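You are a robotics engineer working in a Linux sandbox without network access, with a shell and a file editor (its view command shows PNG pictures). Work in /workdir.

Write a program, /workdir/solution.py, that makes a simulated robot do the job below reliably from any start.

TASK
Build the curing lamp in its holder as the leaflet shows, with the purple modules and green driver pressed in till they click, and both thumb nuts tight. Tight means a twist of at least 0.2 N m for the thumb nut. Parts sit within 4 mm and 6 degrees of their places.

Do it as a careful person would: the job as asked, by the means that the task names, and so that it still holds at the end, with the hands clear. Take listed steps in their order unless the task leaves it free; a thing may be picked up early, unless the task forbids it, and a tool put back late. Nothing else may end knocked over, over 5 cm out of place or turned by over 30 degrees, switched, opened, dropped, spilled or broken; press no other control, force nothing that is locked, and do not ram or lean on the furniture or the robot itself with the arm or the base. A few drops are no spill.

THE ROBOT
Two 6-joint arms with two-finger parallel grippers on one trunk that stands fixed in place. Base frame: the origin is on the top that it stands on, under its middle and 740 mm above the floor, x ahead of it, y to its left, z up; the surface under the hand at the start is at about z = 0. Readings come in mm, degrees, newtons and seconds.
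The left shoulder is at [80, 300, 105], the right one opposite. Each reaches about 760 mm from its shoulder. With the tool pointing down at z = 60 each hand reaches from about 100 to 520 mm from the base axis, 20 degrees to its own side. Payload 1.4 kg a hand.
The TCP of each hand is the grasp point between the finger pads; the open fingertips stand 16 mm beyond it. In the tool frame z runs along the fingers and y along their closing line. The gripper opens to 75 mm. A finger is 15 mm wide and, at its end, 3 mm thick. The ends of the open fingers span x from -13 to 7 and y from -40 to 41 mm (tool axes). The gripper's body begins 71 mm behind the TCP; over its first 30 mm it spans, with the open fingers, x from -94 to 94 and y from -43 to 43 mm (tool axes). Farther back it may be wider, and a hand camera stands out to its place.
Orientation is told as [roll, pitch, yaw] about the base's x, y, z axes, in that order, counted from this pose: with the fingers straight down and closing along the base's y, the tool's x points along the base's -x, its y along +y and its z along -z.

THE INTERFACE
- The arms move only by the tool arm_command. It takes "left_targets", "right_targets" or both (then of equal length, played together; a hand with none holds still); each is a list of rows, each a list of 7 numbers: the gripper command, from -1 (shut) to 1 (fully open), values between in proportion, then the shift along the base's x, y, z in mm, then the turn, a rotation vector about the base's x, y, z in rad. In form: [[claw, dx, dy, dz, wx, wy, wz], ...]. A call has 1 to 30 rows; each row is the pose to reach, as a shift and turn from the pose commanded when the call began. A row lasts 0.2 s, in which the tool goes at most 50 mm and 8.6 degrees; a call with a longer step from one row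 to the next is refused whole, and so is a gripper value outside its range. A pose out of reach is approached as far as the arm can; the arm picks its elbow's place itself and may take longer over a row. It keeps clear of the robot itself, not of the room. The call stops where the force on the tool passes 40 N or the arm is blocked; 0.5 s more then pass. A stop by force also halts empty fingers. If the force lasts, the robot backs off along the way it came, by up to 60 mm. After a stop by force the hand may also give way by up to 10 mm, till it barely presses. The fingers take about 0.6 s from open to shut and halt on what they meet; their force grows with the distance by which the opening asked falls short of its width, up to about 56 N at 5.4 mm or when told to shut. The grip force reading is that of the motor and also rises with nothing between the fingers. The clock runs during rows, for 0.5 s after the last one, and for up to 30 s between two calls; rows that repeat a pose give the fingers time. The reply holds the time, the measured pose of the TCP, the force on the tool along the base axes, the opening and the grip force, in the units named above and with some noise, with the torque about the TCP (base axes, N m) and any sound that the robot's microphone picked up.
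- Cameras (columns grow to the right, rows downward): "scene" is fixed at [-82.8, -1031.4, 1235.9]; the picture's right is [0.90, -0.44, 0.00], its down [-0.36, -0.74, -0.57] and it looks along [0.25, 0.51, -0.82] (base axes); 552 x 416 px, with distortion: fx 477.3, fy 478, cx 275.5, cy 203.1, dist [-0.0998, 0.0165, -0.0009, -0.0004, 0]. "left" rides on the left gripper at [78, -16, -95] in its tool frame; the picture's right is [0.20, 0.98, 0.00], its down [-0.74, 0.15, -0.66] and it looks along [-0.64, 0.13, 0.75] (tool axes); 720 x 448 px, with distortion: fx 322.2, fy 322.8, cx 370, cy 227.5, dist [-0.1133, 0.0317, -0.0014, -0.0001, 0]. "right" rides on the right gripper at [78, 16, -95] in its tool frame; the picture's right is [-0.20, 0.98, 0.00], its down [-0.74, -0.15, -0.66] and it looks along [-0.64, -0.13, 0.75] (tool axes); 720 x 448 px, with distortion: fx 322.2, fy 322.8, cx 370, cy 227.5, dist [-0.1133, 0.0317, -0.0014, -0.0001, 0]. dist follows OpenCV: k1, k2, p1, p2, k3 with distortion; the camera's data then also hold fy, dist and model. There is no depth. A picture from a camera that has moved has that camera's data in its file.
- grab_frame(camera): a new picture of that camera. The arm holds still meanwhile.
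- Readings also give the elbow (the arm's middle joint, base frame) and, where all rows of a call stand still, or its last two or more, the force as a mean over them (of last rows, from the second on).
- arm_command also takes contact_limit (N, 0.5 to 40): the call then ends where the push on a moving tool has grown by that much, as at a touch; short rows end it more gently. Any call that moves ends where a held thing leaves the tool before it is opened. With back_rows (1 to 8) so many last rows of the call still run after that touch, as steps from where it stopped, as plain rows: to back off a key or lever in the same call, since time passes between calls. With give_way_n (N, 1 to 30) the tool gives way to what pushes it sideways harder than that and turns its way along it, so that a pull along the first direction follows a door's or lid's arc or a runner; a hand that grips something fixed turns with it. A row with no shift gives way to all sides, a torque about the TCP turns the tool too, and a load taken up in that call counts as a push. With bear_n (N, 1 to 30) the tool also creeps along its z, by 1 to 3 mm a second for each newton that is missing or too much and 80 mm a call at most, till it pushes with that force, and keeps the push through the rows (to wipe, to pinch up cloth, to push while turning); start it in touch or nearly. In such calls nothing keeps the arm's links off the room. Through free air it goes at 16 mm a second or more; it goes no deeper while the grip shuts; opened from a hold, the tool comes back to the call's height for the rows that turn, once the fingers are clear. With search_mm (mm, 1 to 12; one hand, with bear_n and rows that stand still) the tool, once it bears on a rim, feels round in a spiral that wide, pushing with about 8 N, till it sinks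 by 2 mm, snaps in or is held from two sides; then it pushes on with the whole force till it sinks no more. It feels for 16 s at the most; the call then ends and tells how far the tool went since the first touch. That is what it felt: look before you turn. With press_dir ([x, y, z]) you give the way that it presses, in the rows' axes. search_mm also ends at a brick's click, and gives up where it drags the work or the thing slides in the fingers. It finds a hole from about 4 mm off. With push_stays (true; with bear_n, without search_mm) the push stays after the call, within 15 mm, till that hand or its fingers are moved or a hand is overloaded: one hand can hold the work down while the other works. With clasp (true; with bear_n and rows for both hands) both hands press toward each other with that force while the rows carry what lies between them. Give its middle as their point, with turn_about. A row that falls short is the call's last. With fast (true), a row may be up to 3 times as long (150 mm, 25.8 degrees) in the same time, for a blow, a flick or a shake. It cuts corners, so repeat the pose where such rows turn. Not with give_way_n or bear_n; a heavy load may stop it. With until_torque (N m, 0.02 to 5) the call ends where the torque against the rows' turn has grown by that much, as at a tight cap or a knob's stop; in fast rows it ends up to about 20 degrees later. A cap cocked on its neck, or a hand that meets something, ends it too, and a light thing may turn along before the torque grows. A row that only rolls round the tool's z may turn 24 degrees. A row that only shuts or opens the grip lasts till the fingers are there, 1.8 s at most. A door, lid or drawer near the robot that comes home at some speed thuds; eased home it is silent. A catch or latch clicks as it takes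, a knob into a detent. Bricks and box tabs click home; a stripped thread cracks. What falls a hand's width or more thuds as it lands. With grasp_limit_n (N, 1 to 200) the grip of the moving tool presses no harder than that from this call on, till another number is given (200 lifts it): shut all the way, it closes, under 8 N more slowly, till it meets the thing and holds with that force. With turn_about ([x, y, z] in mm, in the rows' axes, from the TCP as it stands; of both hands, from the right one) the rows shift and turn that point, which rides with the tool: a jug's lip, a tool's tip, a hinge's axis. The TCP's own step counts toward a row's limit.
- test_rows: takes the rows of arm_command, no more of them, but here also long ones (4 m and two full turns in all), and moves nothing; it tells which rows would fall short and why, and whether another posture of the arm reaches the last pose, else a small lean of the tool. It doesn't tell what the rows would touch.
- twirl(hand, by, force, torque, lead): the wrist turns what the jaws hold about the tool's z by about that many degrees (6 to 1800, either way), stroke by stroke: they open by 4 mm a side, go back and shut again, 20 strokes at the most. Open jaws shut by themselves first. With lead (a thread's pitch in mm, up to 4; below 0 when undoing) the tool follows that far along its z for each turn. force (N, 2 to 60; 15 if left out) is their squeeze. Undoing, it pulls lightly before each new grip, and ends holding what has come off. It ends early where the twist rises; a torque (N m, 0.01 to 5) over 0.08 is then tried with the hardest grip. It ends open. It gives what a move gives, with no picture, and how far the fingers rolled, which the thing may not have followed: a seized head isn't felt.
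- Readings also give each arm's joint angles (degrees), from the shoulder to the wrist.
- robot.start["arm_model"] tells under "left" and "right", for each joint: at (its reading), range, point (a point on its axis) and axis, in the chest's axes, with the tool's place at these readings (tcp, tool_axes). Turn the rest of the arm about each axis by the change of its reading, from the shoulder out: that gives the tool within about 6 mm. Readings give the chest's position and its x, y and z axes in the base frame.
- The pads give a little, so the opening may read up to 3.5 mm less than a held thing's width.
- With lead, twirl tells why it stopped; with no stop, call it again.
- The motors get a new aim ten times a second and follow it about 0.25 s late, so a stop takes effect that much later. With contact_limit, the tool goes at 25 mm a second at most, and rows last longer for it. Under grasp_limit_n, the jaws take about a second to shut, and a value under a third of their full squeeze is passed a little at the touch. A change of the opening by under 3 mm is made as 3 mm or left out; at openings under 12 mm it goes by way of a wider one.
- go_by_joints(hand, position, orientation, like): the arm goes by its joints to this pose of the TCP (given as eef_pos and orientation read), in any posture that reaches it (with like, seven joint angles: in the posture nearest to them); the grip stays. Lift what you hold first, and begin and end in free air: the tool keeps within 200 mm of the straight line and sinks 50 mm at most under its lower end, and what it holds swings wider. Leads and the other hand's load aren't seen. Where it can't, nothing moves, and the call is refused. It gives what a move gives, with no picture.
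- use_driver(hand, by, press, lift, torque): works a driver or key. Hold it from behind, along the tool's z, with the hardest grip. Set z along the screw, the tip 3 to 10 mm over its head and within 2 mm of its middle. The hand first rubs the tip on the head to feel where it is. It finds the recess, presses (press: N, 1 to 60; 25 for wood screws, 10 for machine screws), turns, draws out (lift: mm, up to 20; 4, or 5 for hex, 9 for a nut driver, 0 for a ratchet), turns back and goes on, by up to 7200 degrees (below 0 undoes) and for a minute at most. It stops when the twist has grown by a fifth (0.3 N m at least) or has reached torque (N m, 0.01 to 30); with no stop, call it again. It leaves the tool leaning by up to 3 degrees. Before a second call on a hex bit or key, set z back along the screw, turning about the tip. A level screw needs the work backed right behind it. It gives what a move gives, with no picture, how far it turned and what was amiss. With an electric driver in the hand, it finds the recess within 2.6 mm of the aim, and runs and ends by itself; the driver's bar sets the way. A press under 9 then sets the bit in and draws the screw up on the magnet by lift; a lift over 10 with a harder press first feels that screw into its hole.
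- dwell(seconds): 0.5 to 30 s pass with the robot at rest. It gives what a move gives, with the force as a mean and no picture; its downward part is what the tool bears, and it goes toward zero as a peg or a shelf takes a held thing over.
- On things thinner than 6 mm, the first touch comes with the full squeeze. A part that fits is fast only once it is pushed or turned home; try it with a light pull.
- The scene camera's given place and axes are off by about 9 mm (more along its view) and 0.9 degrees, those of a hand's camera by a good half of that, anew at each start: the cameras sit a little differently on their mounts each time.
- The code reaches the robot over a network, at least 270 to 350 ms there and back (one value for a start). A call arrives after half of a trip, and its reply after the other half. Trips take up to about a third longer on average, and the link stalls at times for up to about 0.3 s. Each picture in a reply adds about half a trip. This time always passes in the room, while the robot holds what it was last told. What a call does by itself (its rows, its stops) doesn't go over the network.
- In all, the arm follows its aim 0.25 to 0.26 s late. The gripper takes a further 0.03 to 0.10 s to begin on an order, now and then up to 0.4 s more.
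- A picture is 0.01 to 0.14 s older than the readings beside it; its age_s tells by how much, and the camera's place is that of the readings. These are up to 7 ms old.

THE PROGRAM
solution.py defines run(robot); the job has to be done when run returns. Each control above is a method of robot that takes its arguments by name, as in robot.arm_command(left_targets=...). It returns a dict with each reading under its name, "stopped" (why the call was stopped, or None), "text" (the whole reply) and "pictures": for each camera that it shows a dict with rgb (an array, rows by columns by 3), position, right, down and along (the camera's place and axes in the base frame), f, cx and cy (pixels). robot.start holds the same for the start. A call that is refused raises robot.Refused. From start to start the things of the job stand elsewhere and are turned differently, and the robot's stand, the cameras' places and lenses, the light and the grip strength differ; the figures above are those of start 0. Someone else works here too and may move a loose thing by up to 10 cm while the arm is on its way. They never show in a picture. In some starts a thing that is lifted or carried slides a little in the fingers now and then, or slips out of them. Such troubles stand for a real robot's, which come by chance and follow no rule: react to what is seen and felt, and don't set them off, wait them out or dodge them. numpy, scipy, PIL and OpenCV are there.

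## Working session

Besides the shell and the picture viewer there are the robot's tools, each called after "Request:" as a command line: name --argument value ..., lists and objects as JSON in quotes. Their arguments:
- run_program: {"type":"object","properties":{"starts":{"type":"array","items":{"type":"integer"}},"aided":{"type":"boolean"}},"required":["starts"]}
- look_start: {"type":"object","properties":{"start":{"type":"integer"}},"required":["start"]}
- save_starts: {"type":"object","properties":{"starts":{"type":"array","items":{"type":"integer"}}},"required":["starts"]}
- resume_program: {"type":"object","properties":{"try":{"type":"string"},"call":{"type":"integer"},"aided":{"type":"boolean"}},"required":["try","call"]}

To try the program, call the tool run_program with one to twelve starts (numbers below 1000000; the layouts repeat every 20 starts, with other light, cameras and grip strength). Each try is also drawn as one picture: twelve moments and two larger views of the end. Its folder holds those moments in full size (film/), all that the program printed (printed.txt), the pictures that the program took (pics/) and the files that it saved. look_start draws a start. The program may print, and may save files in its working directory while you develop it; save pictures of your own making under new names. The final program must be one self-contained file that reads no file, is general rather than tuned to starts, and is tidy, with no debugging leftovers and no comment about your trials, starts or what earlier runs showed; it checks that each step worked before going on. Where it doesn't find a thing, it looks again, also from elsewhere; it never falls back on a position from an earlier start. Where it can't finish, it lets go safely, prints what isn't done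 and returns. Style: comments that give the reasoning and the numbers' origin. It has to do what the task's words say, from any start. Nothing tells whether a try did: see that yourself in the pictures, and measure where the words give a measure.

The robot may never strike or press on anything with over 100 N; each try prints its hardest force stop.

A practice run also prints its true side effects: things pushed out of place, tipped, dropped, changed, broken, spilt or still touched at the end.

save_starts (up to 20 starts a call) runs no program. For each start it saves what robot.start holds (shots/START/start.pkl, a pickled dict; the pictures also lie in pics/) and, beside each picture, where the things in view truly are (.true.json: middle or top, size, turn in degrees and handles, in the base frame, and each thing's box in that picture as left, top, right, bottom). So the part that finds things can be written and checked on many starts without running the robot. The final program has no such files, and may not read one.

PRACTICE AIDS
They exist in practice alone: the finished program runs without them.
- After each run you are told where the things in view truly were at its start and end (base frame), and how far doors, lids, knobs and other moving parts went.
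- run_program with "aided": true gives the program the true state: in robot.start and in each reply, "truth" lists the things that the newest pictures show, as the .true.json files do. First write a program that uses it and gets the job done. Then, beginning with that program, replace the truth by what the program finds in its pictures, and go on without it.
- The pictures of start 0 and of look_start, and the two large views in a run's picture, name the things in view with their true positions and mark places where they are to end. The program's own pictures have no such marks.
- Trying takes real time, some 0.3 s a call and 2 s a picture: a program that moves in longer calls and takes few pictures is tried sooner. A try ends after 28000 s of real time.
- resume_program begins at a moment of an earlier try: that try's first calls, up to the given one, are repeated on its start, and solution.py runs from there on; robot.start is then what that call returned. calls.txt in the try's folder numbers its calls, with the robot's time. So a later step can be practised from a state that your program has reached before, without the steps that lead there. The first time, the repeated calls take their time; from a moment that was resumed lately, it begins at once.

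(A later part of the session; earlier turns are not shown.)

```bash
cd /workdir/src && cat i_job.py
```

```text
# ---------------------------------------------------------------------------
# Bringing a held part home
# ---------------------------------------------------------------------------


class Trouble(Exception):
    """The job can't go on."""


class Miss(Exception):
    """An attempt went wrong, and another may work."""


class Fitting:
    """A held part on its way to a seat. Heights count from the seat; x and y are the anchor's."""

    LIGHT = -2.5 * Z  # N; a push that just overcomes the friction of the joints
    REST = 2.6        # a module waits on its catch at 2 mm, and on the rim of its socket at 3.5

    def __init__(self, arm, anchor, seat=np.eye(4)):
        self.arm, self.anchor, self.seat, self.kind = arm, anchor, seat, arm.load.kind

    def tool(self, height, x=0.0, y=0.0, turned=np.eye(3)):
        part = frame(self.seat[:3, 3] + (x, y, height), turned @ self.seat[:3, :3])
        return self.anchor.pose @ part @ inverse(self.arm.load.grip)

    def offset(self):
        return (inverse(self.anchor.pose) @ self.arm.pose() @ self.arm.load.grip - self.seat)[:3, 3]

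    def height(self):
        return self.offset()[2]

    def sink(self, height):
        """Eases the part down and then leans on it. Pushed in free air it would drift aside."""
        poses = [self.tool(h) for h in np.r_[np.linspace(self.height(), height, 6)[1:], height, height]]
        self.arm.creep(poses, np.outer([0, 0, 0, 0, 0.5, 1, 1], self.LIGHT))
        say('sink', round(height, 1), self.offset(), self.arm['contact_force'])  #DBG

    def search(self, radius=9):
        """Rubs the part round in a spiral on what holds it up. It trails the command by several mm.

        A long part has to meet two holes or slots, so it is also turned to and fro.
        """
        height, radii = self.height() - 1, np.r_[np.linspace(2, radius, 5 * radius), radius * np.linspace(0.75, 0, 4), 0]
        wiggle = self.kind.long * np.minimum(radii / 3, 3) * np.sin(1.3 * np.arange(len(radii)))
        self.arm.creep([self.tool(height, r * np.cos(0.8 * i), r * np.sin(0.8 * i), turn(Z * yaw * DEG))
                        for i, (r, yaw) in enumerate(zip(radii, wiggle))], self.LIGHT)
        say('SEARCH', radius, self.offset())  #DBG

    def lower(self):
        """Brings the part down in stages, with ever wider searches where it is held up. Returns whether it is down."""
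        radius, ledge = 0, np.inf
        while self.arm.holds() and not self.arm.astray:
            aim = self.height() - max(6, self.kind.guide / 6)
            aim = aim if aim > self.REST else -1
            self.sink(aim)
            *aside, height = self.offset()
            if height < self.REST and aim < 0:
                return True
            if height < self.kind.guide - 8:  # it is well in its guide, so the hand needn't pull against that
                self.seat = shifted(self.seat, [*(aside - np.clip(aside, -1.5, 1.5)), 0])
            if height > aim + 2.5:
                radius, ledge = (9, height) if height < ledge - 6 else (radius + 3, ledge)
                if radius > 15:
                    break
                self.search(radius)
        return False

    def hook(self):
        """The lens has about a millimetre of room at each end. So one end goes in first and slides up to its wall."""
        def tool(end, depth, y, tilt):
            rise = self.kind.size[1] / 2 * np.sin(tilt * DEG)
            return self.tool(self.kind.guide - depth + rise, 0, end * y, turn(-X * end * tilt * DEG))

        end = max((-1, 1), key=lambda end: self.arm.linkage.room(self.arm.solve(tool(end, 0, 0, 5))))
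        self.arm.settle(tool(end, -3, -3.5, 5), 0.8)
        self.arm.creep([tool(end, depth, -3.5, 5) for depth in (-1, 1, 3, 5, 6, 6)])
        say('hook in', end, self.offset())  #DBG
        self.arm.creep([tool(end, 6, y, 5) for y in (-2, -0.5, 1, 2.5, 3.5, 3.5)])
        say('hook at wall', self.offset(), self.arm['contact_force'])  #DBG
        self.arm.creep([tool(end, 6, 3.5, tilt) for tilt in np.linspace(5, 0, 8)], 1.0 * end * self.anchor.pose[:3, 1])
        say('hook level', self.offset(), self.arm['contact_force'])  #DBG

    def centre(self):
        """Draws the lens back from the wall that it was set against."""
        y = 0.0
        for _ in range(4):
            if abs(self.offset()[1]) > 0.5:
                y -= self.offset()[1]
                self.arm.creep([self.tool(0.5, 0, y)] * 3)
                say('centre', y, self.offset())  #DBG

    def click(self):
        """Presses till the catch snaps, which takes about 15 N."""
        snaps, posture, push = self.arm.link.snaps, self.arm.joints, 3
        for goal in (12, 16, 19, 22, 26):
            pushes = np.r_[np.linspace(push, goal, 2 + (goal - push) // 3)[1:], goal]
            self.arm.send([posture] * len(pushes), np.outer(pushes, -Z))
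            push = goal
            say('press', goal, self.arm.link.snaps > snaps, self.offset(), step_of(inverse(self.arm.pose(posture)) @ self.arm.pose())[3:], self.arm['contact_force'])  #DBG
            if self.arm.link.snaps > snaps or self.arm.astray:
                break
        if not self.arm.astray:
            self.arm.send([posture] * 5, np.outer(np.linspace(push, 2, 6)[1:], -Z))

    def fast(self):
        """Whether the part stays down in a light pull."""
        height, posture = self.height(), self.arm.joints
        self.arm.send([posture] * 4, np.outer([1, 3, 5, 5], Z))
        rise = self.height() - height
        say('pull', rise, self.arm['contact_force'])  #DBG
        self.arm.send([posture] * 2)
        return self.arm.holds() and rise < 2

    def caught(self):
        """Whether something holds the part from the sides. A free one follows 6 of the 10 mm, a held one 2."""
        height, ends = self.height() - 4, []
        for y in (5, -5, 0):
            self.arm.go(self.tool(height, 0, y), 0.3)
            ends.append(self.offset()[1])
        say('caught', ends[0] - ends[1], self.offset())  #DBG
        return ends[0] - ends[1] < 3.5

    def start_thread(self):
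        """Sets a nut onto the chamfer of its stud, and turns it on under a light push."""
        self.sink(-2)
        if not self.caught():
            self.search()
            if not self.caught():
                return False
        height, path = self.height() - 1, []
        for angle in range(0, 200, 5):
            joints = self.arm.solve(self.tool(height, turned=turn(-Z * angle * DEG)))
            if self.arm.linkage.room(joints) < 2:
                break
            path.append(joints)
        if path:
            self.arm.follow(path, pace=2, forces=self.LIGHT, fast=True)
        say('started', 5 * len(path), self.offset(), self.arm['moment'])  #DBG
        return self.fast()

    def insert(self):
        """Takes the part from just over its guide to its seat. Returns whether it is home."""
        if self.kind is NUT:
            return self.start_thread()
        if self.kind is LENS:
            self.hook()
        snaps, down = self.arm.link.snaps, self.lower()
        if self.kind is LENS and down:
            self.centre()
        if self.kind not in (MODULE, DRIVER):
            return down
        if not self.arm.holds() or self.arm.astray:
            return False
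        self.click()
        return self.arm.link.snaps > snaps or self.fast()


# ---------------------------------------------------------------------------
# The job
# ---------------------------------------------------------------------------


class Job:
    # Where a hand looks from when it seeks something: azimuth, radius, height and lean.
    LOOKOUTS = [(azimuth, radius, height, lean) for radius, height, lean in ((180, 190, 10), (300, 180, 15))
                for azimuth in (0, 35, 70, -35, -70)]

    def __init__(self, robot):
        self.link = Link(robot)
        self.calibration = Calibration(self.link.arms)
        self.arms = []    # those that are calibrated
        self.lamp = None  # the base with all that is mounted on it
        self.loose = []   # sightings of parts, the best first
        self.snags = []   # places where a finger has landed
        self.steps = list(STEPS)

    def look(self, arm):
        return View(arm, self.link.robot.grab_frame(camera=arm.side)['pictures'][arm.side])

    def travel(self, arm, pose):
        for other in self.link.arms:
            if other is not arm:
                other.park()
        if arm.load is None:
            return arm.travel(pose, HIGH)
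        # Any part that is still to come may stand anywhere, since someone may have moved it.
        level = TRAY_FLOOR + max([28] + [kind.size[2] for kind, _, _ in self.steps[1:]])
        return arm.travel(pose, Relief(level, apply(self.lamp.pose, self.lamp.shape.points)))

    def look_from(self, arm, *vantage):
        arm.opening = 4  # shut fingers hide least
        self.travel(arm, arm.vantage(*vantage))
        return self.look(arm)

    # ----- Getting to know the robot and the table -----

    def calibrate(self, arm):
        """Finds the lamp with this arm's camera and views it from all round. Returns the views."""
        calibration, views, vantages = self.calibration, [], self.LOOKOUTS
        if calibration.lamp is not None:
            vantages = [arm.overlook(calibration.lamp[:3, 3], aside) for aside in (0, 15, -15)]
        for vantage in vantages:
            views.append(self.look_from(arm, *vantage))
            fit = find_lamp(views[-1])
            say('first', arm.side, fit and (round(fit.share, 2), fit.count))  #DBG
            if fit and fit.share > 0.7:
                calibration.add_lamp(views[-1], fit)
                break
        else:
            return []
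        # Near and far and to both sides, so that every joint's error shows. x stays short of the leaflet.
        for aside, radius, lean in ((-45, 200, 10), (-30, 440, 20), (30, 440, 20), (45, 200, 10)):
            azimuth = np.clip(bearing(calibration.lamp[:3, 3] - arm.linkage.foot) + aside, -70, 70)
            view = self.look_from(arm, azimuth, min(radius, 320 / np.cos(azimuth * DEG)), 165, lean, calibration.lamp[:3, 3])
            views.append(view)
            fit = find_lamp(view)
            if not fit or fit.share < 0.7:
                fit = Fit(view.picture, LAMP, inverse(view.camera()) @ calibration.lamp, (9, 9, 9, 2, 2, 2), view.hand_covers(), 14)
            say('cal', round(fit.share, 2), fit.count, step_of(inverse(calibration.lamp) @ view.camera() @ fit.pose))  #DBG
            if fit.share > 0.7 and fit.count > 80:
                calibration.add_lamp(view, fit)
        self.arms.append(arm)
        return views

    def prepare(self):
        right, left = self.link.arms
        for arm in (right, left):
            view = View(arm, self.link.robot.start['pictures'][arm.side])
            self.calibration.add_fingers(view, find_fingers(view))
        views = []
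        for arm in (right, left, right):  # an arm that didn't find the lamp may learn of it from the other
            if arm not in self.arms:
                views += self.calibrate(arm)
        if not self.arms:
            raise Trouble('the lamp base was not found')
        self.lamp = Thing(Assembly((BASE, np.eye(4))), self.calibration.lamp)
        for view in views:
            self.notice(view)

    def known(self, kind):
        """The best sightings of a kind, as many as there are parts left."""
        return [part for part in self.loose if part.kind is kind][:sum(step[0] is kind for step in self.steps)]

    def notice(self, view):
        """Enters the parts that a view shows. One that is missing loses merit, but still counts as an obstacle."""
        sightings, self.loose = self.loose, []
        for part in sightings:
            part.merit -= 0.4 * view.shows(part)
        for kind in dict.fromkeys(step[0] for step in self.steps):
            sightings += find_parts(view, kind, self.lamp)
        for part in sorted(sightings, key=lambda part: -part.merit):
            if not any(part.overlaps(other) for other in self.loose):
                self.loose.append(part)

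    def forget(self, part):
        self.loose = [other for other in self.loose if not other.overlaps(part)]

    def obstacles(self, part):
        return [self.lamp] + self.snags + [other for other in self.loose if not other.overlaps(part)]

    def survey(self, kind):
        """Looks over the table till a part of this kind turns up."""
        say('SURVEY', kind.name, stamp())  #DBG
        for radius in sorted({vantage[1] for vantage in self.LOOKOUTS}):
            for arm in sorted(self.arms, key=lambda arm: arm.parked):
                for vantage in sorted(vantage for vantage in self.LOOKOUTS if vantage[1] == radius):
                    self.notice(self.look_from(arm, *vantage))
                    if self.known(kind):
                        return
        raise Trouble(f'no {kind.name} was found')

    def track_lamp(self, view, span, things=()):
        """The base has a millimetre of play in its holder, and the calibration errs by up to four."""
        fit = fit_lamp(view, self.lamp, things, span)
        say('lamp', round(fit.share, 2), fit.count, step_of(inverse(self.lamp.pose) @ view.camera() @ fit.pose))  #DBG
        if fit.share > 0.5 and fit.count > 30:
            self.lamp.pose = view.camera() @ fit.pose

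    # ----- Moving a part -----

    def plan(self, kind, goal):
        for _ in range(2):
            if not self.known(kind):
                self.survey(kind)
            way = min((best_transfer(self.arms, part, goal, self.obstacles(part)) for part in self.known(kind)),
                      key=lambda way: way.cost)
            if way.cost < np.inf:
                return way
            say('NO WAY', kind.name, [(p.kind.name, p.pose[:3, 3]) for p in self.loose])  #DBG
            self.loose, self.snags = [], []  # what seems to be in the way may have been moved, or misread
        raise Trouble(f'the {kind.name} is out of reach')

    def confirm(self, way, span, twist=0, around=True):
        """Looks whether the part is still there and, with around, whether the fingers still have room."""
        view, part = self.look(way.arm), way.part
        mark('hover' if twist else 'middle' if around else 'near')  #DBG
        fit = fit_standing(view, part.kind, part.pose, [self.lamp], span, twist)
        say('refit', span, round(fit.share, 2), fit.count, round(evidence(fit, view.picture, 2), 2), step_of(inverse(part.pose) @ view.camera() @ fit.pose), (view.camera() @ fit.pose)[2, 3].round(1))  #DBG
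        self.forget(part)
        if fit.share < 0.55 or evidence(fit, view.picture, 2) < 0.28:  # a long part's sides fit anywhere along it
            say('NOT THERE', true_near(part.pose, part.kind))  #DBG
            raise Miss
        part.pose = level(view.camera() @ fit.pose)
        self.loose.append(Part(part.kind, part.pose, 1.0))
        if around:
            self.notice(view)
            if effort(way.arm, part.pose @ way.grasp.pose, way.grasp.opening, 15, self.obstacles(part)) == np.inf:
                say('REPLAN')  #DBG
                raise Miss

    def pick(self, way):
        """Takes the part. It may be moved at any time, so the hand looks three times on its way down."""
        arm, part, grasp = way.arm, way.part, way.grasp
        part.pose = way.origin

        def tool(height):
            return shifted(part.pose @ grasp.pose, height * Z)

        over = part.kind.size[2] - part.kind.tip + 8
        arm.opening = grasp.opening
        # Higher than the tallest part, and drawn back to have both ends in view.
        self.travel(arm, tool(max(over + 27, 62)) @ frame(X * part.kind.size[1] / 4))
        self.confirm(way, 20, 6)
        arm.go(tool(over + 10))
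        arm.settle(tool(over), 2.5)
        self.confirm(way, 6)
        arm.settle(tool(over), 2.0)
        if arm.descend(tool(4)):
            self.confirm(way, 3, around=False)
            arm.settle(tool(0), 1.2)
        say('at grasp', step_of(inverse(tool(0)) @ arm.pose()))  #DBG
        if arm.pose()[2, 3] > tool(3.5)[2, 3]:
            say('SNAG', true_near(part.pose, part.kind, self, arm))  #DBG
            self.snags += [Thing(SNAG, frame(apply(arm.pose(), (0, side * (grasp.opening / 2 + 1.5), 16)))) for side in (-1, 1)]
            raise Miss
        self.forget(part)
        arm.grip(0, grasp_limit_n=part.kind.squeeze)
        say('grip', arm['grip_width'], arm['grip_force'])  #DBG
        if arm.astray or abs(arm['grip_width'] - grasp.width + 1) > 3:
            say('BAD GRIP', true_near(part.pose, part.kind, self, arm))  #DBG
            raise Miss
        part.grip = part.taken = inverse(arm.pose()) @ part.pose
        part.grip[1, 3] = 0  # the fingers have centred it
        way.origin, arm.load, arm.width = part.pose, part, arm['grip_width']

    def sight(self, fitting, span):
        """Sees how the part sits in the hand and where the lamp is. In one picture, the arm's errors drop out."""
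        arm, part = fitting.arm, fitting.arm.load
        if not arm.holds():
            raise Miss
        view = self.look(arm)
        mark('over' if span > 3 else 'close')  #DBG
        fit = fit_held(view, part)
        say('in hand', round(fit.share, 2), fit.count, step_of(arm.mount() @ fit.pose @ inverse(part.taken)), 'tip', apply(inverse(arm.mount() @ fit.pose), 16 * Z)[2].round(1))  #DBG
        if fit.share > 0.45:
            part.grip = arm.mount() @ fit.pose
            view.held = [(part.shape, part.grip)]
        self.track_lamp(view, span)
        say('aligned', fitting.offset())  #DBG

    def align(self, fitting):
        """Brings the held part just over its guide."""
        arm, kind = fitting.arm, fitting.kind
        pose = fitting.tool(kind.guide + 20)  # from here the seat shows in front of a small part
        if kind.long:
            # It would hide the lamp but for one stud, so the hand first stands aside, clear of the arm's own foot.
            asides = [shifted(pose, pose[:3, :3] @ at(back, across * np.sign(arm.seat[1, 3]), 0) * [1, 1, 0])
                      for back, across in ((60, -90), (60, -60), (0, 100))]
            pose = next((aside for aside in asides if arm.radius(aside) > 135), pose)
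        self.travel(arm, pose)
        self.sight(fitting, 7)
        if kind.long:
            self.travel(arm, fitting.tool(kind.guide + 14))
        for _ in range(3):
            arm.settle(fitting.tool(kind.guide + 3), 1.5)
            self.sight(fitting, 1.5 if kind.long else 3)
            if np.linalg.norm(fitting.offset()[:2]) < 4:  # after a larger correction, look again
                break
        inject(self)  #DBG
        arm.settle(fitting.tool(kind.guide + 3), 0.5)

    def release(self, way):
        arm, part = way.arm, way.part
        arm.send([arm.joints])  # ends the push, or the hand would drop as the fingers open
        part.pose, arm.load = arm.pose() @ part.grip, None
        arm.grip(way.grasp.width + 10)
        arm.go(shifted(arm.pose(), (part.kind.size[2] + 20) * Z))

    def deliver(self, way):
        """Takes the held part to its seat and lets go of it."""
        seat = inverse(self.lamp.pose) @ way.goal
        for _ in range(3):
            fitting = Fitting(way.arm, self.lamp, seat)
            self.align(fitting)
            if fitting.insert():
                return self.release(way)
            if not way.arm.holds():
                break
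            say('AGAIN', stamp())  #DBG
        raise Miss

    def seated(self, way, seat):
        """Looks whether the part lies on its seat, and returns just where."""
        view, part = self.look(way.arm), way.part
        mark('after')  #DBG
        self.track_lamp(view, 4, [part])
        expected = inverse(view.camera()) @ self.lamp.pose @ seat
        fit = Fit(view.picture, part.shape, expected, (2, 2, 0.5, 1, 1, 0.01 if part.kind.round else 1), view.covers([self.lamp]), 6)
        miss = step_of(inverse(expected) @ fit.pose)
        say('seated', round(fit.share, 2), fit.count, miss, true_near(self.lamp.pose @ seat, part.kind))  #DBG
        if fit.share < 0.45 or np.linalg.norm(miss[:3]) > 4:
            say('NOT SEATED')  #DBG
            self.loose.insert(0, Part(part.kind, level(part.pose), 1.0))
            raise Miss
        return seat @ upright(miss[:3] * [1, 1, 0], miss[5]) if part.kind.long else seat

    def start_over(self, way):
        """Frees the hand after a miss, and looks where the part is now."""
        arm, part, places = way.arm, way.part, [way.origin[:3, 3]]
        if arm.holds():
            say('PUT BACK')  #DBG
            fitting = Fitting(arm, Thing(None, way.origin))
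            self.travel(arm, fitting.tool(20))
            arm.settle(fitting.tool(9), 1.2)
            for height in (3, -1):
                fitting.sink(height)
            self.release(way)
            self.loose.insert(0, Part(part.kind, level(part.pose), 0.5))
        else:
            if arm.load:  # it has slipped out, and the arm stopped there
                say('LOST', arm['grip_width'], arm.pose()[:3, 3], true_near(arm.pose(), part.kind, self, arm))  #DBG
                places.append(arm.pose()[:3, 3])
            arm.load = None
            arm.grip(way.grasp.opening)
            arm.go(shifted(arm.pose(), part.kind.size[2] * Z))
        for place in places:
            self.notice(self.look_from(arm, *arm.overlook(place)))

    def mount(self, kind, seat):
        for _ in range(8):
            way = self.plan(kind, self.lamp.pose @ seat)
            say('==', kind.name, way.arm.side, 'lean', way.grasp.lean, 'cost', round(way.cost, 1), way.part.pose[:3, 3], 'known', len(self.loose), stamp())  #DBG
            try:
                self.pick(way)
                self.deliver(way)
                return self.seated(way, seat)
            except Miss:
                self.start_over(way)
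        raise Trouble(f'the {kind.name} could not be mounted')

    # ----- The nuts -----

    def stroke(self, arm, pose, grasp):
        """The postures of the widest clockwise turn that the arm can give a nut."""
        tools = [pose @ upright(0 * Z, yaw) @ grasp.pose for yaw in range(0, 360, 5)]
        postures = sorted((arm.solve(tool) for tool in tools if effort(arm, tool, 36, 8, []) < np.inf), key=lambda joints: joints[5])
        gaps = np.flatnonzero(np.diff([joints[5] for joints in postures]) > 8) + 1
        return max(np.split(np.array(postures), gaps), key=len)

    def tighten(self, seat):
        """Runs a nut down in strokes of the wrist, and pulls it tight."""
        end = shifted(seat, -6 * Z)  # where it ends; the pads are long enough for all the way
        arm, grasp = max(((arm, Grasp(NUT, 0, lean)) for arm in self.arms for lean in (0, 6, 12, 18)),
                         key=lambda choice: len(self.stroke(choice[0], self.lamp.pose @ end, choice[1])) - 1.5 * choice[1].lean)
        path = self.stroke(arm, self.lamp.pose @ end, grasp)
        say('stroke', arm.side, grasp.lean, 5 * len(path), stamp())  #DBG
        if len(path) < 12:
            raise Trouble('a thumb nut is out of reach')
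        arm.opening = 38
        self.travel(arm, shifted(arm.pose(path[len(path) // 2]), 25 * Z))
        self.track_lamp(self.look(arm), 7, [Thing(NUT.shape, self.lamp.pose @ seat)])
        path = self.stroke(arm, self.lamp.pose @ end, grasp)
        arm.go(arm.pose(path[len(path) // 2]), 0.3)
        arm.follow(path[len(path) // 2::-1], pace=3, fast=True)
        idle, turned = [0.07], 0  # the twist that the wrist's own friction shows, N m
        while turned < 3000:      # 6 mm of a 1 mm thread take 2200 degrees
            arm.grip(0, grasp_limit_n=35)
            if abs(arm['grip_width'] - 25) > 3:
                raise Trouble('a thumb nut came off its stud')
            whole = arm.follow(path, pace=3, fast=True, until_torque=0.15)
            twist, done = arm['moment'][2], path[:1 + np.searchsorted(path[:, 5], arm.joints[5])]
            say('turned', whole, 5 * len(done), twist, arm['contact_force'], arm['grip_width'])  #DBG
            turned += max(5 * len(done), 100)
            arm.grip(36)
            arm.follow(done[::-1], pace=3, fast=True)
            if whole and twist < np.median(idle) + 0.08:
                idle.append(twist)
            elif self.pull_tight(arm, path, np.median(idle)):
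                arm.go(shifted(arm.pose(), 30 * Z))
                return
        raise Trouble('a thumb nut does not get tight')

    def pull_tight(self, arm, path, idle):
        """Turns on in small steps with the full grip till the twist is well over the 0.2 N m that is asked."""
        arm.grip(0, grasp_limit_n=200)
        twist = 0.0
        for joints in path[1:11]:
            arm.send([joints] * 2)
            twist = max(twist, arm['moment'][2] - idle)
            say('tight', round(twist, 2), arm['moment'][2], arm['contact_force'], arm.joints[5].round(1))  #DBG
            if twist > 0.35:
                break
        arm.grip(36)
        arm.follow(path[:1])
        return twist > 0.28

    def build(self):
        if self.lamp is None:  #DBG
            self.prepare()  #DBG
        #FINAL self.prepare()
        while self.steps:
            save(self)  #DBG
            kind, y, z = self.steps[0]
            seat = self.mount(kind, frame((0, y, z)))
            if kind is NUT:
                self.tighten(seat)
                seat = shifted(seat, -5.5 * Z)
            # A reflector has play on its module, so its edges are no guide to the lamp.
            self.lamp.shape.members.append((kind.shape.blank() if kind is REFLECTOR else kind.shape, seat))
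            self.steps, self.snags = self.steps[1:], []

    def withdraw(self):
        for arm in self.link.arms:
            if arm['grip_force'] > 3:  # still shut on a nut
                arm.grip(min(arm['grip_width'] + 12, 75))
            arm.park()


def run(robot):
    robot = Spy(robot)  #DBG
    job = Job(robot)
    job = restore(job, robot)  #DBG
    try:
        job.build()
    except Trouble as trouble:
        print(f'Not done, as {trouble}:', ', '.join(step[0].name for step in job.steps))
    finally:  #DBG
        finish(job)  #DBG
    job.withdraw()
```

```bash
cd /workdir/src && cat a_geom.py b_shape.py c_parts.py
```

```text
from functools import cached_property, lru_cache
from itertools import permutations

import cv2
import numpy as np
from scipy.spatial import ConvexHull
from scipy.spatial.transform import Rotation

# ---------------------------------------------------------------------------
# Rigid frames (4 x 4 matrices, millimetres)
# ---------------------------------------------------------------------------

X, Y, Z = np.eye(3)
DEG = np.pi / 180


def turn(vector):
    """Rotation matrix of a rotation vector in rad."""
    return cv2.Rodrigues(np.asarray(vector, float))[0]


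def turn_vector(rotation):
    return Rotation.from_matrix(rotation).as_rotvec()


def frame(place=(0, 0, 0), rotation=np.eye(3)):
    pose = np.eye(4)
    pose[:3, :3], pose[:3, 3] = rotation, place
    return pose


def upright(place, yaw=0.0):
    return frame(place, turn(Z * yaw * DEG))


def inverse(pose):
    return frame(-pose[:3, :3].T @ pose[:3, 3], pose[:3, :3].T)


def apply(pose, points):
    return np.asarray(points, float) @ pose[:3, :3].T + pose[:3, 3]


def nudge(step):
    """Frame of a small step: three shifts in mm and three turns in degrees."""
    return frame(step[:3], turn(np.asarray(step[3:], float) * DEG))


def step_of(pose):
    return np.r_[pose[:3, 3], turn_vector(pose[:3, :3]) / DEG]


def carry(pose):
    """Matrix that takes a small step in the pose's own axes to the same step in its parent's."""
    rotation = pose[:3, :3]
    lever = np.cross(pose[:3, 3], rotation.T).T * DEG
    return np.block([[rotation, lever], [np.zeros((3, 3)), rotation]])


def shifted(pose, shift):
    return frame(pose[:3, 3] + shift, pose[:3, :3])


def yaw_of(pose):
    return np.arctan2(pose[1, 0] - pose[0, 1], pose[0, 0] + pose[1, 1]) / DEG


def bearing(vector):
    return np.arctan2(vector[1], vector[0]) / DEG


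def tilt_of(pose):
    return np.arccos(np.clip(pose[2, 2], -1, 1)) / DEG


def wrap(angle, period=360):
    return (angle + period / 2) % period - period / 2


def unit(vector):
    return vector / (np.linalg.norm(vector, axis=-1, keepdims=True) + 1e-12)


def dot(a, b):
    return np.sum(a * b, axis=-1)


# ---------------------------------------------------------------------------
# Shapes: what a thing fills, and the edges by which a camera knows it
# ---------------------------------------------------------------------------

# Colour weights (red, green, blue). An edge names the weights whose sum rises
# as one steps over it, out of the thing or the mark.
DARK = np.array([1, 1, 1]) / 3
BRIGHT = -DARK
GOLD = np.array([-0.5, -0.3, 0.8])
ORANGE = np.array([-0.8, 0.0, 0.8])
PURPLE = np.array([-0.5, 1.0, -0.5])
GREEN = np.array([0.6, -1.0, 0.4])
ON_BLUE = np.array([-0.8, 0.0, 0.8])
PALE = np.array([0.0, -0.2, -0.8])
ANY = np.zeros(3)  # a step of either sign and any colour


class Shape:
    """Convex solids and sample points on edges, in the thing's own frame.

    A sample has a place, a tangent, an outward direction, the normals of the
    two faces that meet there, and colour weights. It shows as an outline where
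    just one of the faces is turned to the eye. A mark on a face gives that
    face's normal and a zero vector, so the same rule serves for both.
    """

    def __init__(self, spacing=4.0, one_colour=True):
        self.spacing, self.one_colour = spacing, one_colour
        self.samples = np.zeros((0, 6, 3))
        self.solids = []
        self.corners = []
        self.rollers = []

    def add(self, *fields):
        self.samples = np.concatenate([self.samples, np.stack(np.broadcast_arrays(*fields), 1)])

    def line(self, start, end, face, other, colour, out=None):
        start, end = np.array(start, float), np.array(end, float)
        length = np.linalg.norm(end - start)
        count = max(2, int(length / self.spacing))
        margin = min(0.3, 1.5 / length)  # corners are blurred in a picture
        along = np.linspace(margin, 1 - margin, count)[:, None]
        out = face + other if out is None else out
        self.add(start + along * (end - start), (end - start) / length, out, face, other, colour)

    def circle(self, middle, radius, colour, face=Z, hollow=False, mark=False):
        """The edge between a flat face and a round wall, or a round mark."""
        count = max(12, int(2 * np.pi * radius / self.spacing))
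        angle = np.arange(count)[:, None] * 2 * np.pi / count
        first = Z if abs(face[2]) < 0.5 else Y
        radial = np.cos(angle) * np.cross(first, face) + np.sin(angle) * first
        wall = -radial if hollow else radial
        self.add(middle + radius * radial, np.cross(face, radial), wall if mark else wall + face,
                 face, 0 * wall if mark else wall, colour)

    def rectangle(self, middle, half, colour, face=Z, hollow=False, mark=False):
        """The same for a level rectangle."""
        for out, across in ((X, Y), (-X, Y), (Y, X), (-Y, X)):
            centre = middle + out * (np.abs(out[:2]) @ half)
            reach = across * (across[:2] @ half)
            wall = -out if hollow else out
            self.line(centre - reach, centre + reach, face, 0 * wall if mark else wall, colour,
                      wall if mark else None)

    def fill(self, corners, colour=None):
        """Adds the convex hull of the corners as a solid, and with a colour its edges too."""
        corners = np.array(corners, float)
        hull = ConvexHull(corners)
        planes = hull.equations
        self.solids.append(planes[np.unique(planes.round(4) + 0.0, axis=0, return_index=True)[1]])
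        self.corners.append(corners)
        if colour is None:
            return
        for face, neighbours in enumerate(hull.neighbors):
            for opposite, other in enumerate(neighbours):
                if other > face and planes[face, :3] @ planes[other, :3] < 0.9999:
                    start, end = corners[np.sort(np.delete(hull.simplices[face], opposite))]
                    self.line(start, end, planes[face, :3], planes[other, :3], colour)

    def box(self, low, high, colour=None):
        self.fill([np.where(pick, high, low) for pick in np.ndindex(2, 2, 2)], colour)

    def roller(self, start, end, radius, colour=None, ends=True, solid=True):
        """A cylinder. Where its sides show depends on the eye, so they are kept apart."""
        start, end = np.array(start, float), np.array(end, float)
        axis = unit(end - start)
        if solid:
            angle = np.arange(12)[:, None] * np.pi / 6
            first = Z if abs(axis[2]) < 0.5 else Y
            ring = radius * (np.cos(angle) * np.cross(first, axis) + np.sin(angle) * first)
            self.fill(np.r_[start + ring, end + ring])
        if colour is not None:
            self.rollers.append((start, end, radius, colour))
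            if ends:
                self.circle(start, radius, colour, -axis)
                self.circle(end, radius, colour, axis)

    def seen_from(self, eye):
        """Samples that show from this eye: places, tangents, outward directions, colours."""
        sides = Shape(self.spacing)
        for start, end, radius, colour in self.rollers:
            axis = unit(end - start)
            across = eye - start - axis * dot(eye - start, axis)
            share = min(radius / np.linalg.norm(across), 1.0)
            toward = unit(across)
            for sign in (-1, 1):
                out = share * toward + sign * np.sqrt(1 - share ** 2) * np.cross(axis, toward)
                sides.line(start + radius * out, end + radius * out, toward, -toward, colour, out)
        place, tangent, out, face, other, colour = np.concatenate([self.samples, sides.samples]).transpose(1, 0, 2)
        keep = (dot(face, eye - place) > 0) != (dot(other, eye - place) > 0)
        place, tangent, out, face, other, colour = (a[keep] for a in (place, tangent, out, face, other, colour))
        # A mark only needs a free view. On a thing of one colour an outline also
        # needs something else behind it, or it has no contrast.
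        mark = ~other.any(axis=1) | (not self.one_colour)
        beside = unit(np.cross(tangent, eye - place))
        beside *= np.sign(dot(beside, out))[:, None]
        probe = np.where(mark[:, None], place + 0.5 * unit(eye - place), place + beside)
        keep = ~self.blocks(eye, probe, np.where(mark, 1.0, 9.0))
        return place[keep], tangent[keep], beside[keep], colour[keep]

    def blocks(self, eye, points, reach=1.0, margin=0.0):
        """Whether the line of sight to each point (reach: how far along it) meets a solid."""
        hidden = np.zeros(len(points), bool)
        for planes in self.solids:
            room = margin - planes[:, :3] @ eye - planes[:, 3]
            rate = (points - eye) @ planes[:, :3].T
            cross = room / np.where(np.abs(rate) < 1e-9, 1e-9, rate)
            enter = np.where(rate <= -1e-9, cross, 0).max(axis=1, initial=0)
            leave = np.where(rate > -1e-9, cross, np.inf).min(axis=1)
            hidden |= enter < np.minimum(leave, reach)
        return hidden

    def blank(self):
        """The same solids, with no edges to go by."""
        shape = Shape()
        shape.solids, shape.corners = self.solids, self.corners
        return shape

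    @cached_property
    def points(self):
        """Corners and points on edges, for checks of clearance."""
        return np.concatenate(self.corners + [self.samples[:, 0]])

    def distance(self, points):
        """Distance of points from the solids; below zero inside, and never too large."""
        return np.min([(points @ planes[:, :3].T + planes[:, 3]).max(axis=-1) for planes in self.solids], axis=0)


class Assembly:
    """Several shapes that act as one. members lists (shape, pose)."""

    def __init__(self, *members):
        self.members = list(members)

    def seen_from(self, eye):
        found = []
        for member in self.members:
            shape, pose = member
            place, tangent, out, colour = shape.seen_from(apply(inverse(pose), eye))
            place = apply(pose, place)
            keep = ~Assembly(*(other for other in self.members if other is not member)).blocks(eye, place, margin=0.3)
            found.append([a[keep] for a in (place, tangent @ pose[:3, :3].T, out @ pose[:3, :3].T, colour)])
        return [np.concatenate(field) for field in zip(*found)]

    def blocks(self, eye, points, margin=0.0):
        hidden = np.zeros(len(points), bool)
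        for shape, pose in self.members:
            back = inverse(pose)
            hidden |= shape.blocks(apply(back, eye), apply(back, points), margin=margin)
        return hidden

    @property
    def points(self):
        return np.concatenate([apply(pose, shape.points) for shape, pose in self.members])

    def distance(self, points):
        return np.min([shape.distance(apply(inverse(pose), points)) for shape, pose in self.members], axis=0)


# ---------------------------------------------------------------------------
# The lamp, its parts and the hand. Sizes are measured from the hand cameras'
# pictures. A part's origin is the middle of its foot, with y along its length.
# ---------------------------------------------------------------------------

DECK = 45.7                     # top of the finned base above the table
TRAY_FLOOR = 4.0
MIDDLE = 25.0                   # middle socket, from the middle of the base
SOCKETS = (MIDDLE - 40, MIDDLE, MIDDLE + 40)
STUDS = (MIDDLE - 78, MIDDLE + 78)
STUD_TOP = 113.0
DRIVER_SOCKET = -100.0


def at(x, y, z):
    return np.array([x, y, z], float)


def lamp_shape(holder):
    shape = Shape(3, one_colour=False)
    shape.box((-27.3, -124, 5), (27.3, 124, DECK - 0.1))
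    shape.box((-44.5, -159.5, 0.3), (44.5, 159.5, 5))
    for y in SOCKETS:
        middle = at(0, y, DECK)
        for radius, hollow in ((7.83, False), (4.76, True)):
            shape.circle(middle + 0.2 * Z, radius, GOLD, hollow=hollow, mark=True)
        for radius, hollow in ((15.96, False), (12.75, True)):
            shape.circle(middle, radius, DARK, -Z, hollow)
            shape.circle(middle + 3.5 * Z, radius, DARK, Z, hollow)
    middle = at(0, DRIVER_SOCKET, DECK)
    for half, hollow in (((25.67, 16.5), False), ((22.85, 14.03), True)):
        shape.rectangle(middle, np.array(half), DARK, -Z, hollow)
        shape.rectangle(middle + 4.6 * Z, np.array(half), DARK, Z, hollow)
    for x in (-10.5, 10.5):
        shape.rectangle(middle + at(x, 0, 0.2), np.array([2.42, 6.9]), GOLD, mark=True)
    for y in STUDS:
        shape.roller((0, y, DECK), (0, y, STUD_TOP), 2.95, ANY, ends=False)
        shape.circle(at(0, y, STUD_TOP), 2.6, ANY)
    if holder:
        shape.spacing = 6
        shape.rectangle(5.4 * Z, np.array([45.0, 159.85]), ON_BLUE)
        shape.rectangle(0 * Z, np.array([45.0, 159.85]), ON_BLUE, -Z)
    return shape


def holder_shape():
    """Roughly what the empty lamp hides."""
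    shape = Shape()
    shape.box((-45, -160, 0), (45, 160, 6))
    shape.box((-38, -138, 0), (38, 138, 22))
    shape.box((-30, -126, 0), (30, 126, DECK + 4))
    return shape


def module_shape():
    shape = Shape(2)
    shape.roller(0.8 * Z, 13.1 * Z, 11.81, PURPLE)  # the outline lies on the chamfers
    shape.circle(13.9 * Z, 8.53, BRIGHT, mark=True)
    return shape


def reflector_shape():
    shape = Shape(2)
    shape.roller(0 * Z, 27.8 * Z, 16.5, ANY, ends=False)
    shape.circle(-0.4 * Z, 16.5, ANY, -Z)
    for radius in (16.5, 14.9):
        shape.circle(27.85 * Z, radius, ANY, mark=True)
    return shape


def nut_shape():
    shape = Shape(2)
    shape.roller(0 * Z, 6.2 * Z, 7.0)
    shape.roller(6.2 * Z, 15.45 * Z, 13.0, ANY)  # it mirrors what is round it
    shape.circle(15.5 * Z, 3.4, DARK, mark=True)
    return shape


def driver_shape():
    shape = Shape(2.5)
    shape.box((-21.6, -12.6, 0.7), (21.6, 12.6, 35.65), GREEN)  # the outline lies on the rounded edges
    for slot in range(-3, 4):
        shape.rectangle(at(5 * slot, 0, 36.2), np.array([1.0, 9.0]), DARK, mark=True)
    return shape


def housing_shape():
    shape = Shape(3)
    for side in (-1, 1):
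        shape.box((-24.95, side * 68.2, 0), (24.95, side * 91.9, 56), DARK)
        shape.box((-24.95, side * 61.15, 0), (24.95, side * 68.2, 37.25), DARK)
        shape.box((side * 20, -61.15, 0), (side * 24.95, 61.15, 35.3), DARK)
        for cheek in (-1, 1):
            shape.box((cheek * 10.8, side * 61.15, 37.25), (cheek * 24.95, side * 68.2, 56), DARK)
        shape.circle(at(0, side * 78, 56), 3.96, DARK, mark=True)
    return shape


def hood_shape():
    shape = Shape(3)
    for side in (-1, 1):
        shape.box((-24.9, side * 58, 19.45), (24.9, side * 91.9, 23.85), ORANGE)
        shape.box((side * 12, -58, 19.45), (side * 24.9, 58, 23.85), ORANGE)
        shape.box((side * 20.8, -59.2, 0), (side * 25, 59.2, 19.45), ORANGE)
        shape.circle(at(0, side * 78, 23.85), 3.86, DARK, mark=True)
    return shape


def lens_shape():
    shape = Shape(2)
    shape.roller((0, -66.7, 10), (0, 66.7, 10), 9.86, PALE)
    return shape


def snag_shape():
    """Stands for whatever a fingertip has landed on."""
    shape = Shape()
    shape.box((-5, -5, -6), (5, 5, 0))
    return shape


def finger_shape(opening):
    """Both fingers in the tool's frame: wedges whose side toward the camera is upright."""
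    shape = Shape(1.5)
    # Cross sections: z, the two ends in x, and the two faces in y beyond half the opening.
    sections = ((15.95, (6.2, -5.7), (-0.1, 2.8)), (-10.7, (6.2, -29.1), (0.7, 7.55)),
                (-48.0, (6.2, -62.3), (3.25, 23.1)))
    for side in (-1, 1):
        corners = [[(x, side * (opening / 2 + y), z) for x in xs for y in ys] for z, xs, ys in sections]
        shape.fill(corners[0] + corners[1], DARK)
        shape.fill(corners[1] + corners[2], DARK)
    x, _, z = shape.samples[:, 0].T
    shape.samples = shape.samples[(z > -47) & (x > -42) & (np.abs(z + 10.7) > 0.01)]  # the rest is hidden
    return shape


@lru_cache(maxsize=None)
def hand_shape(opening):
    """The fingers with their slides, the gripper's body and the wrist."""
    shape = finger_shape(opening)
    for side in (-1, 1):
        shape.box((-72, side * opening / 2, -47), (8, side * (opening / 2 + 27), -62))
    shape.box((-94, -66, -60), (10, 66, -110))
    shape.box((-94, -50, -110), (10, 50, -270))
    return shape


def camera_shape():
    shape = Shape()
    shape.fill([(x, y, z) for x, z in ((10, -110), (62, -105), (95, -79), (110, -98), (77, -135), (10, -150))
                for y in (-42, 42)])
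    return shape
```

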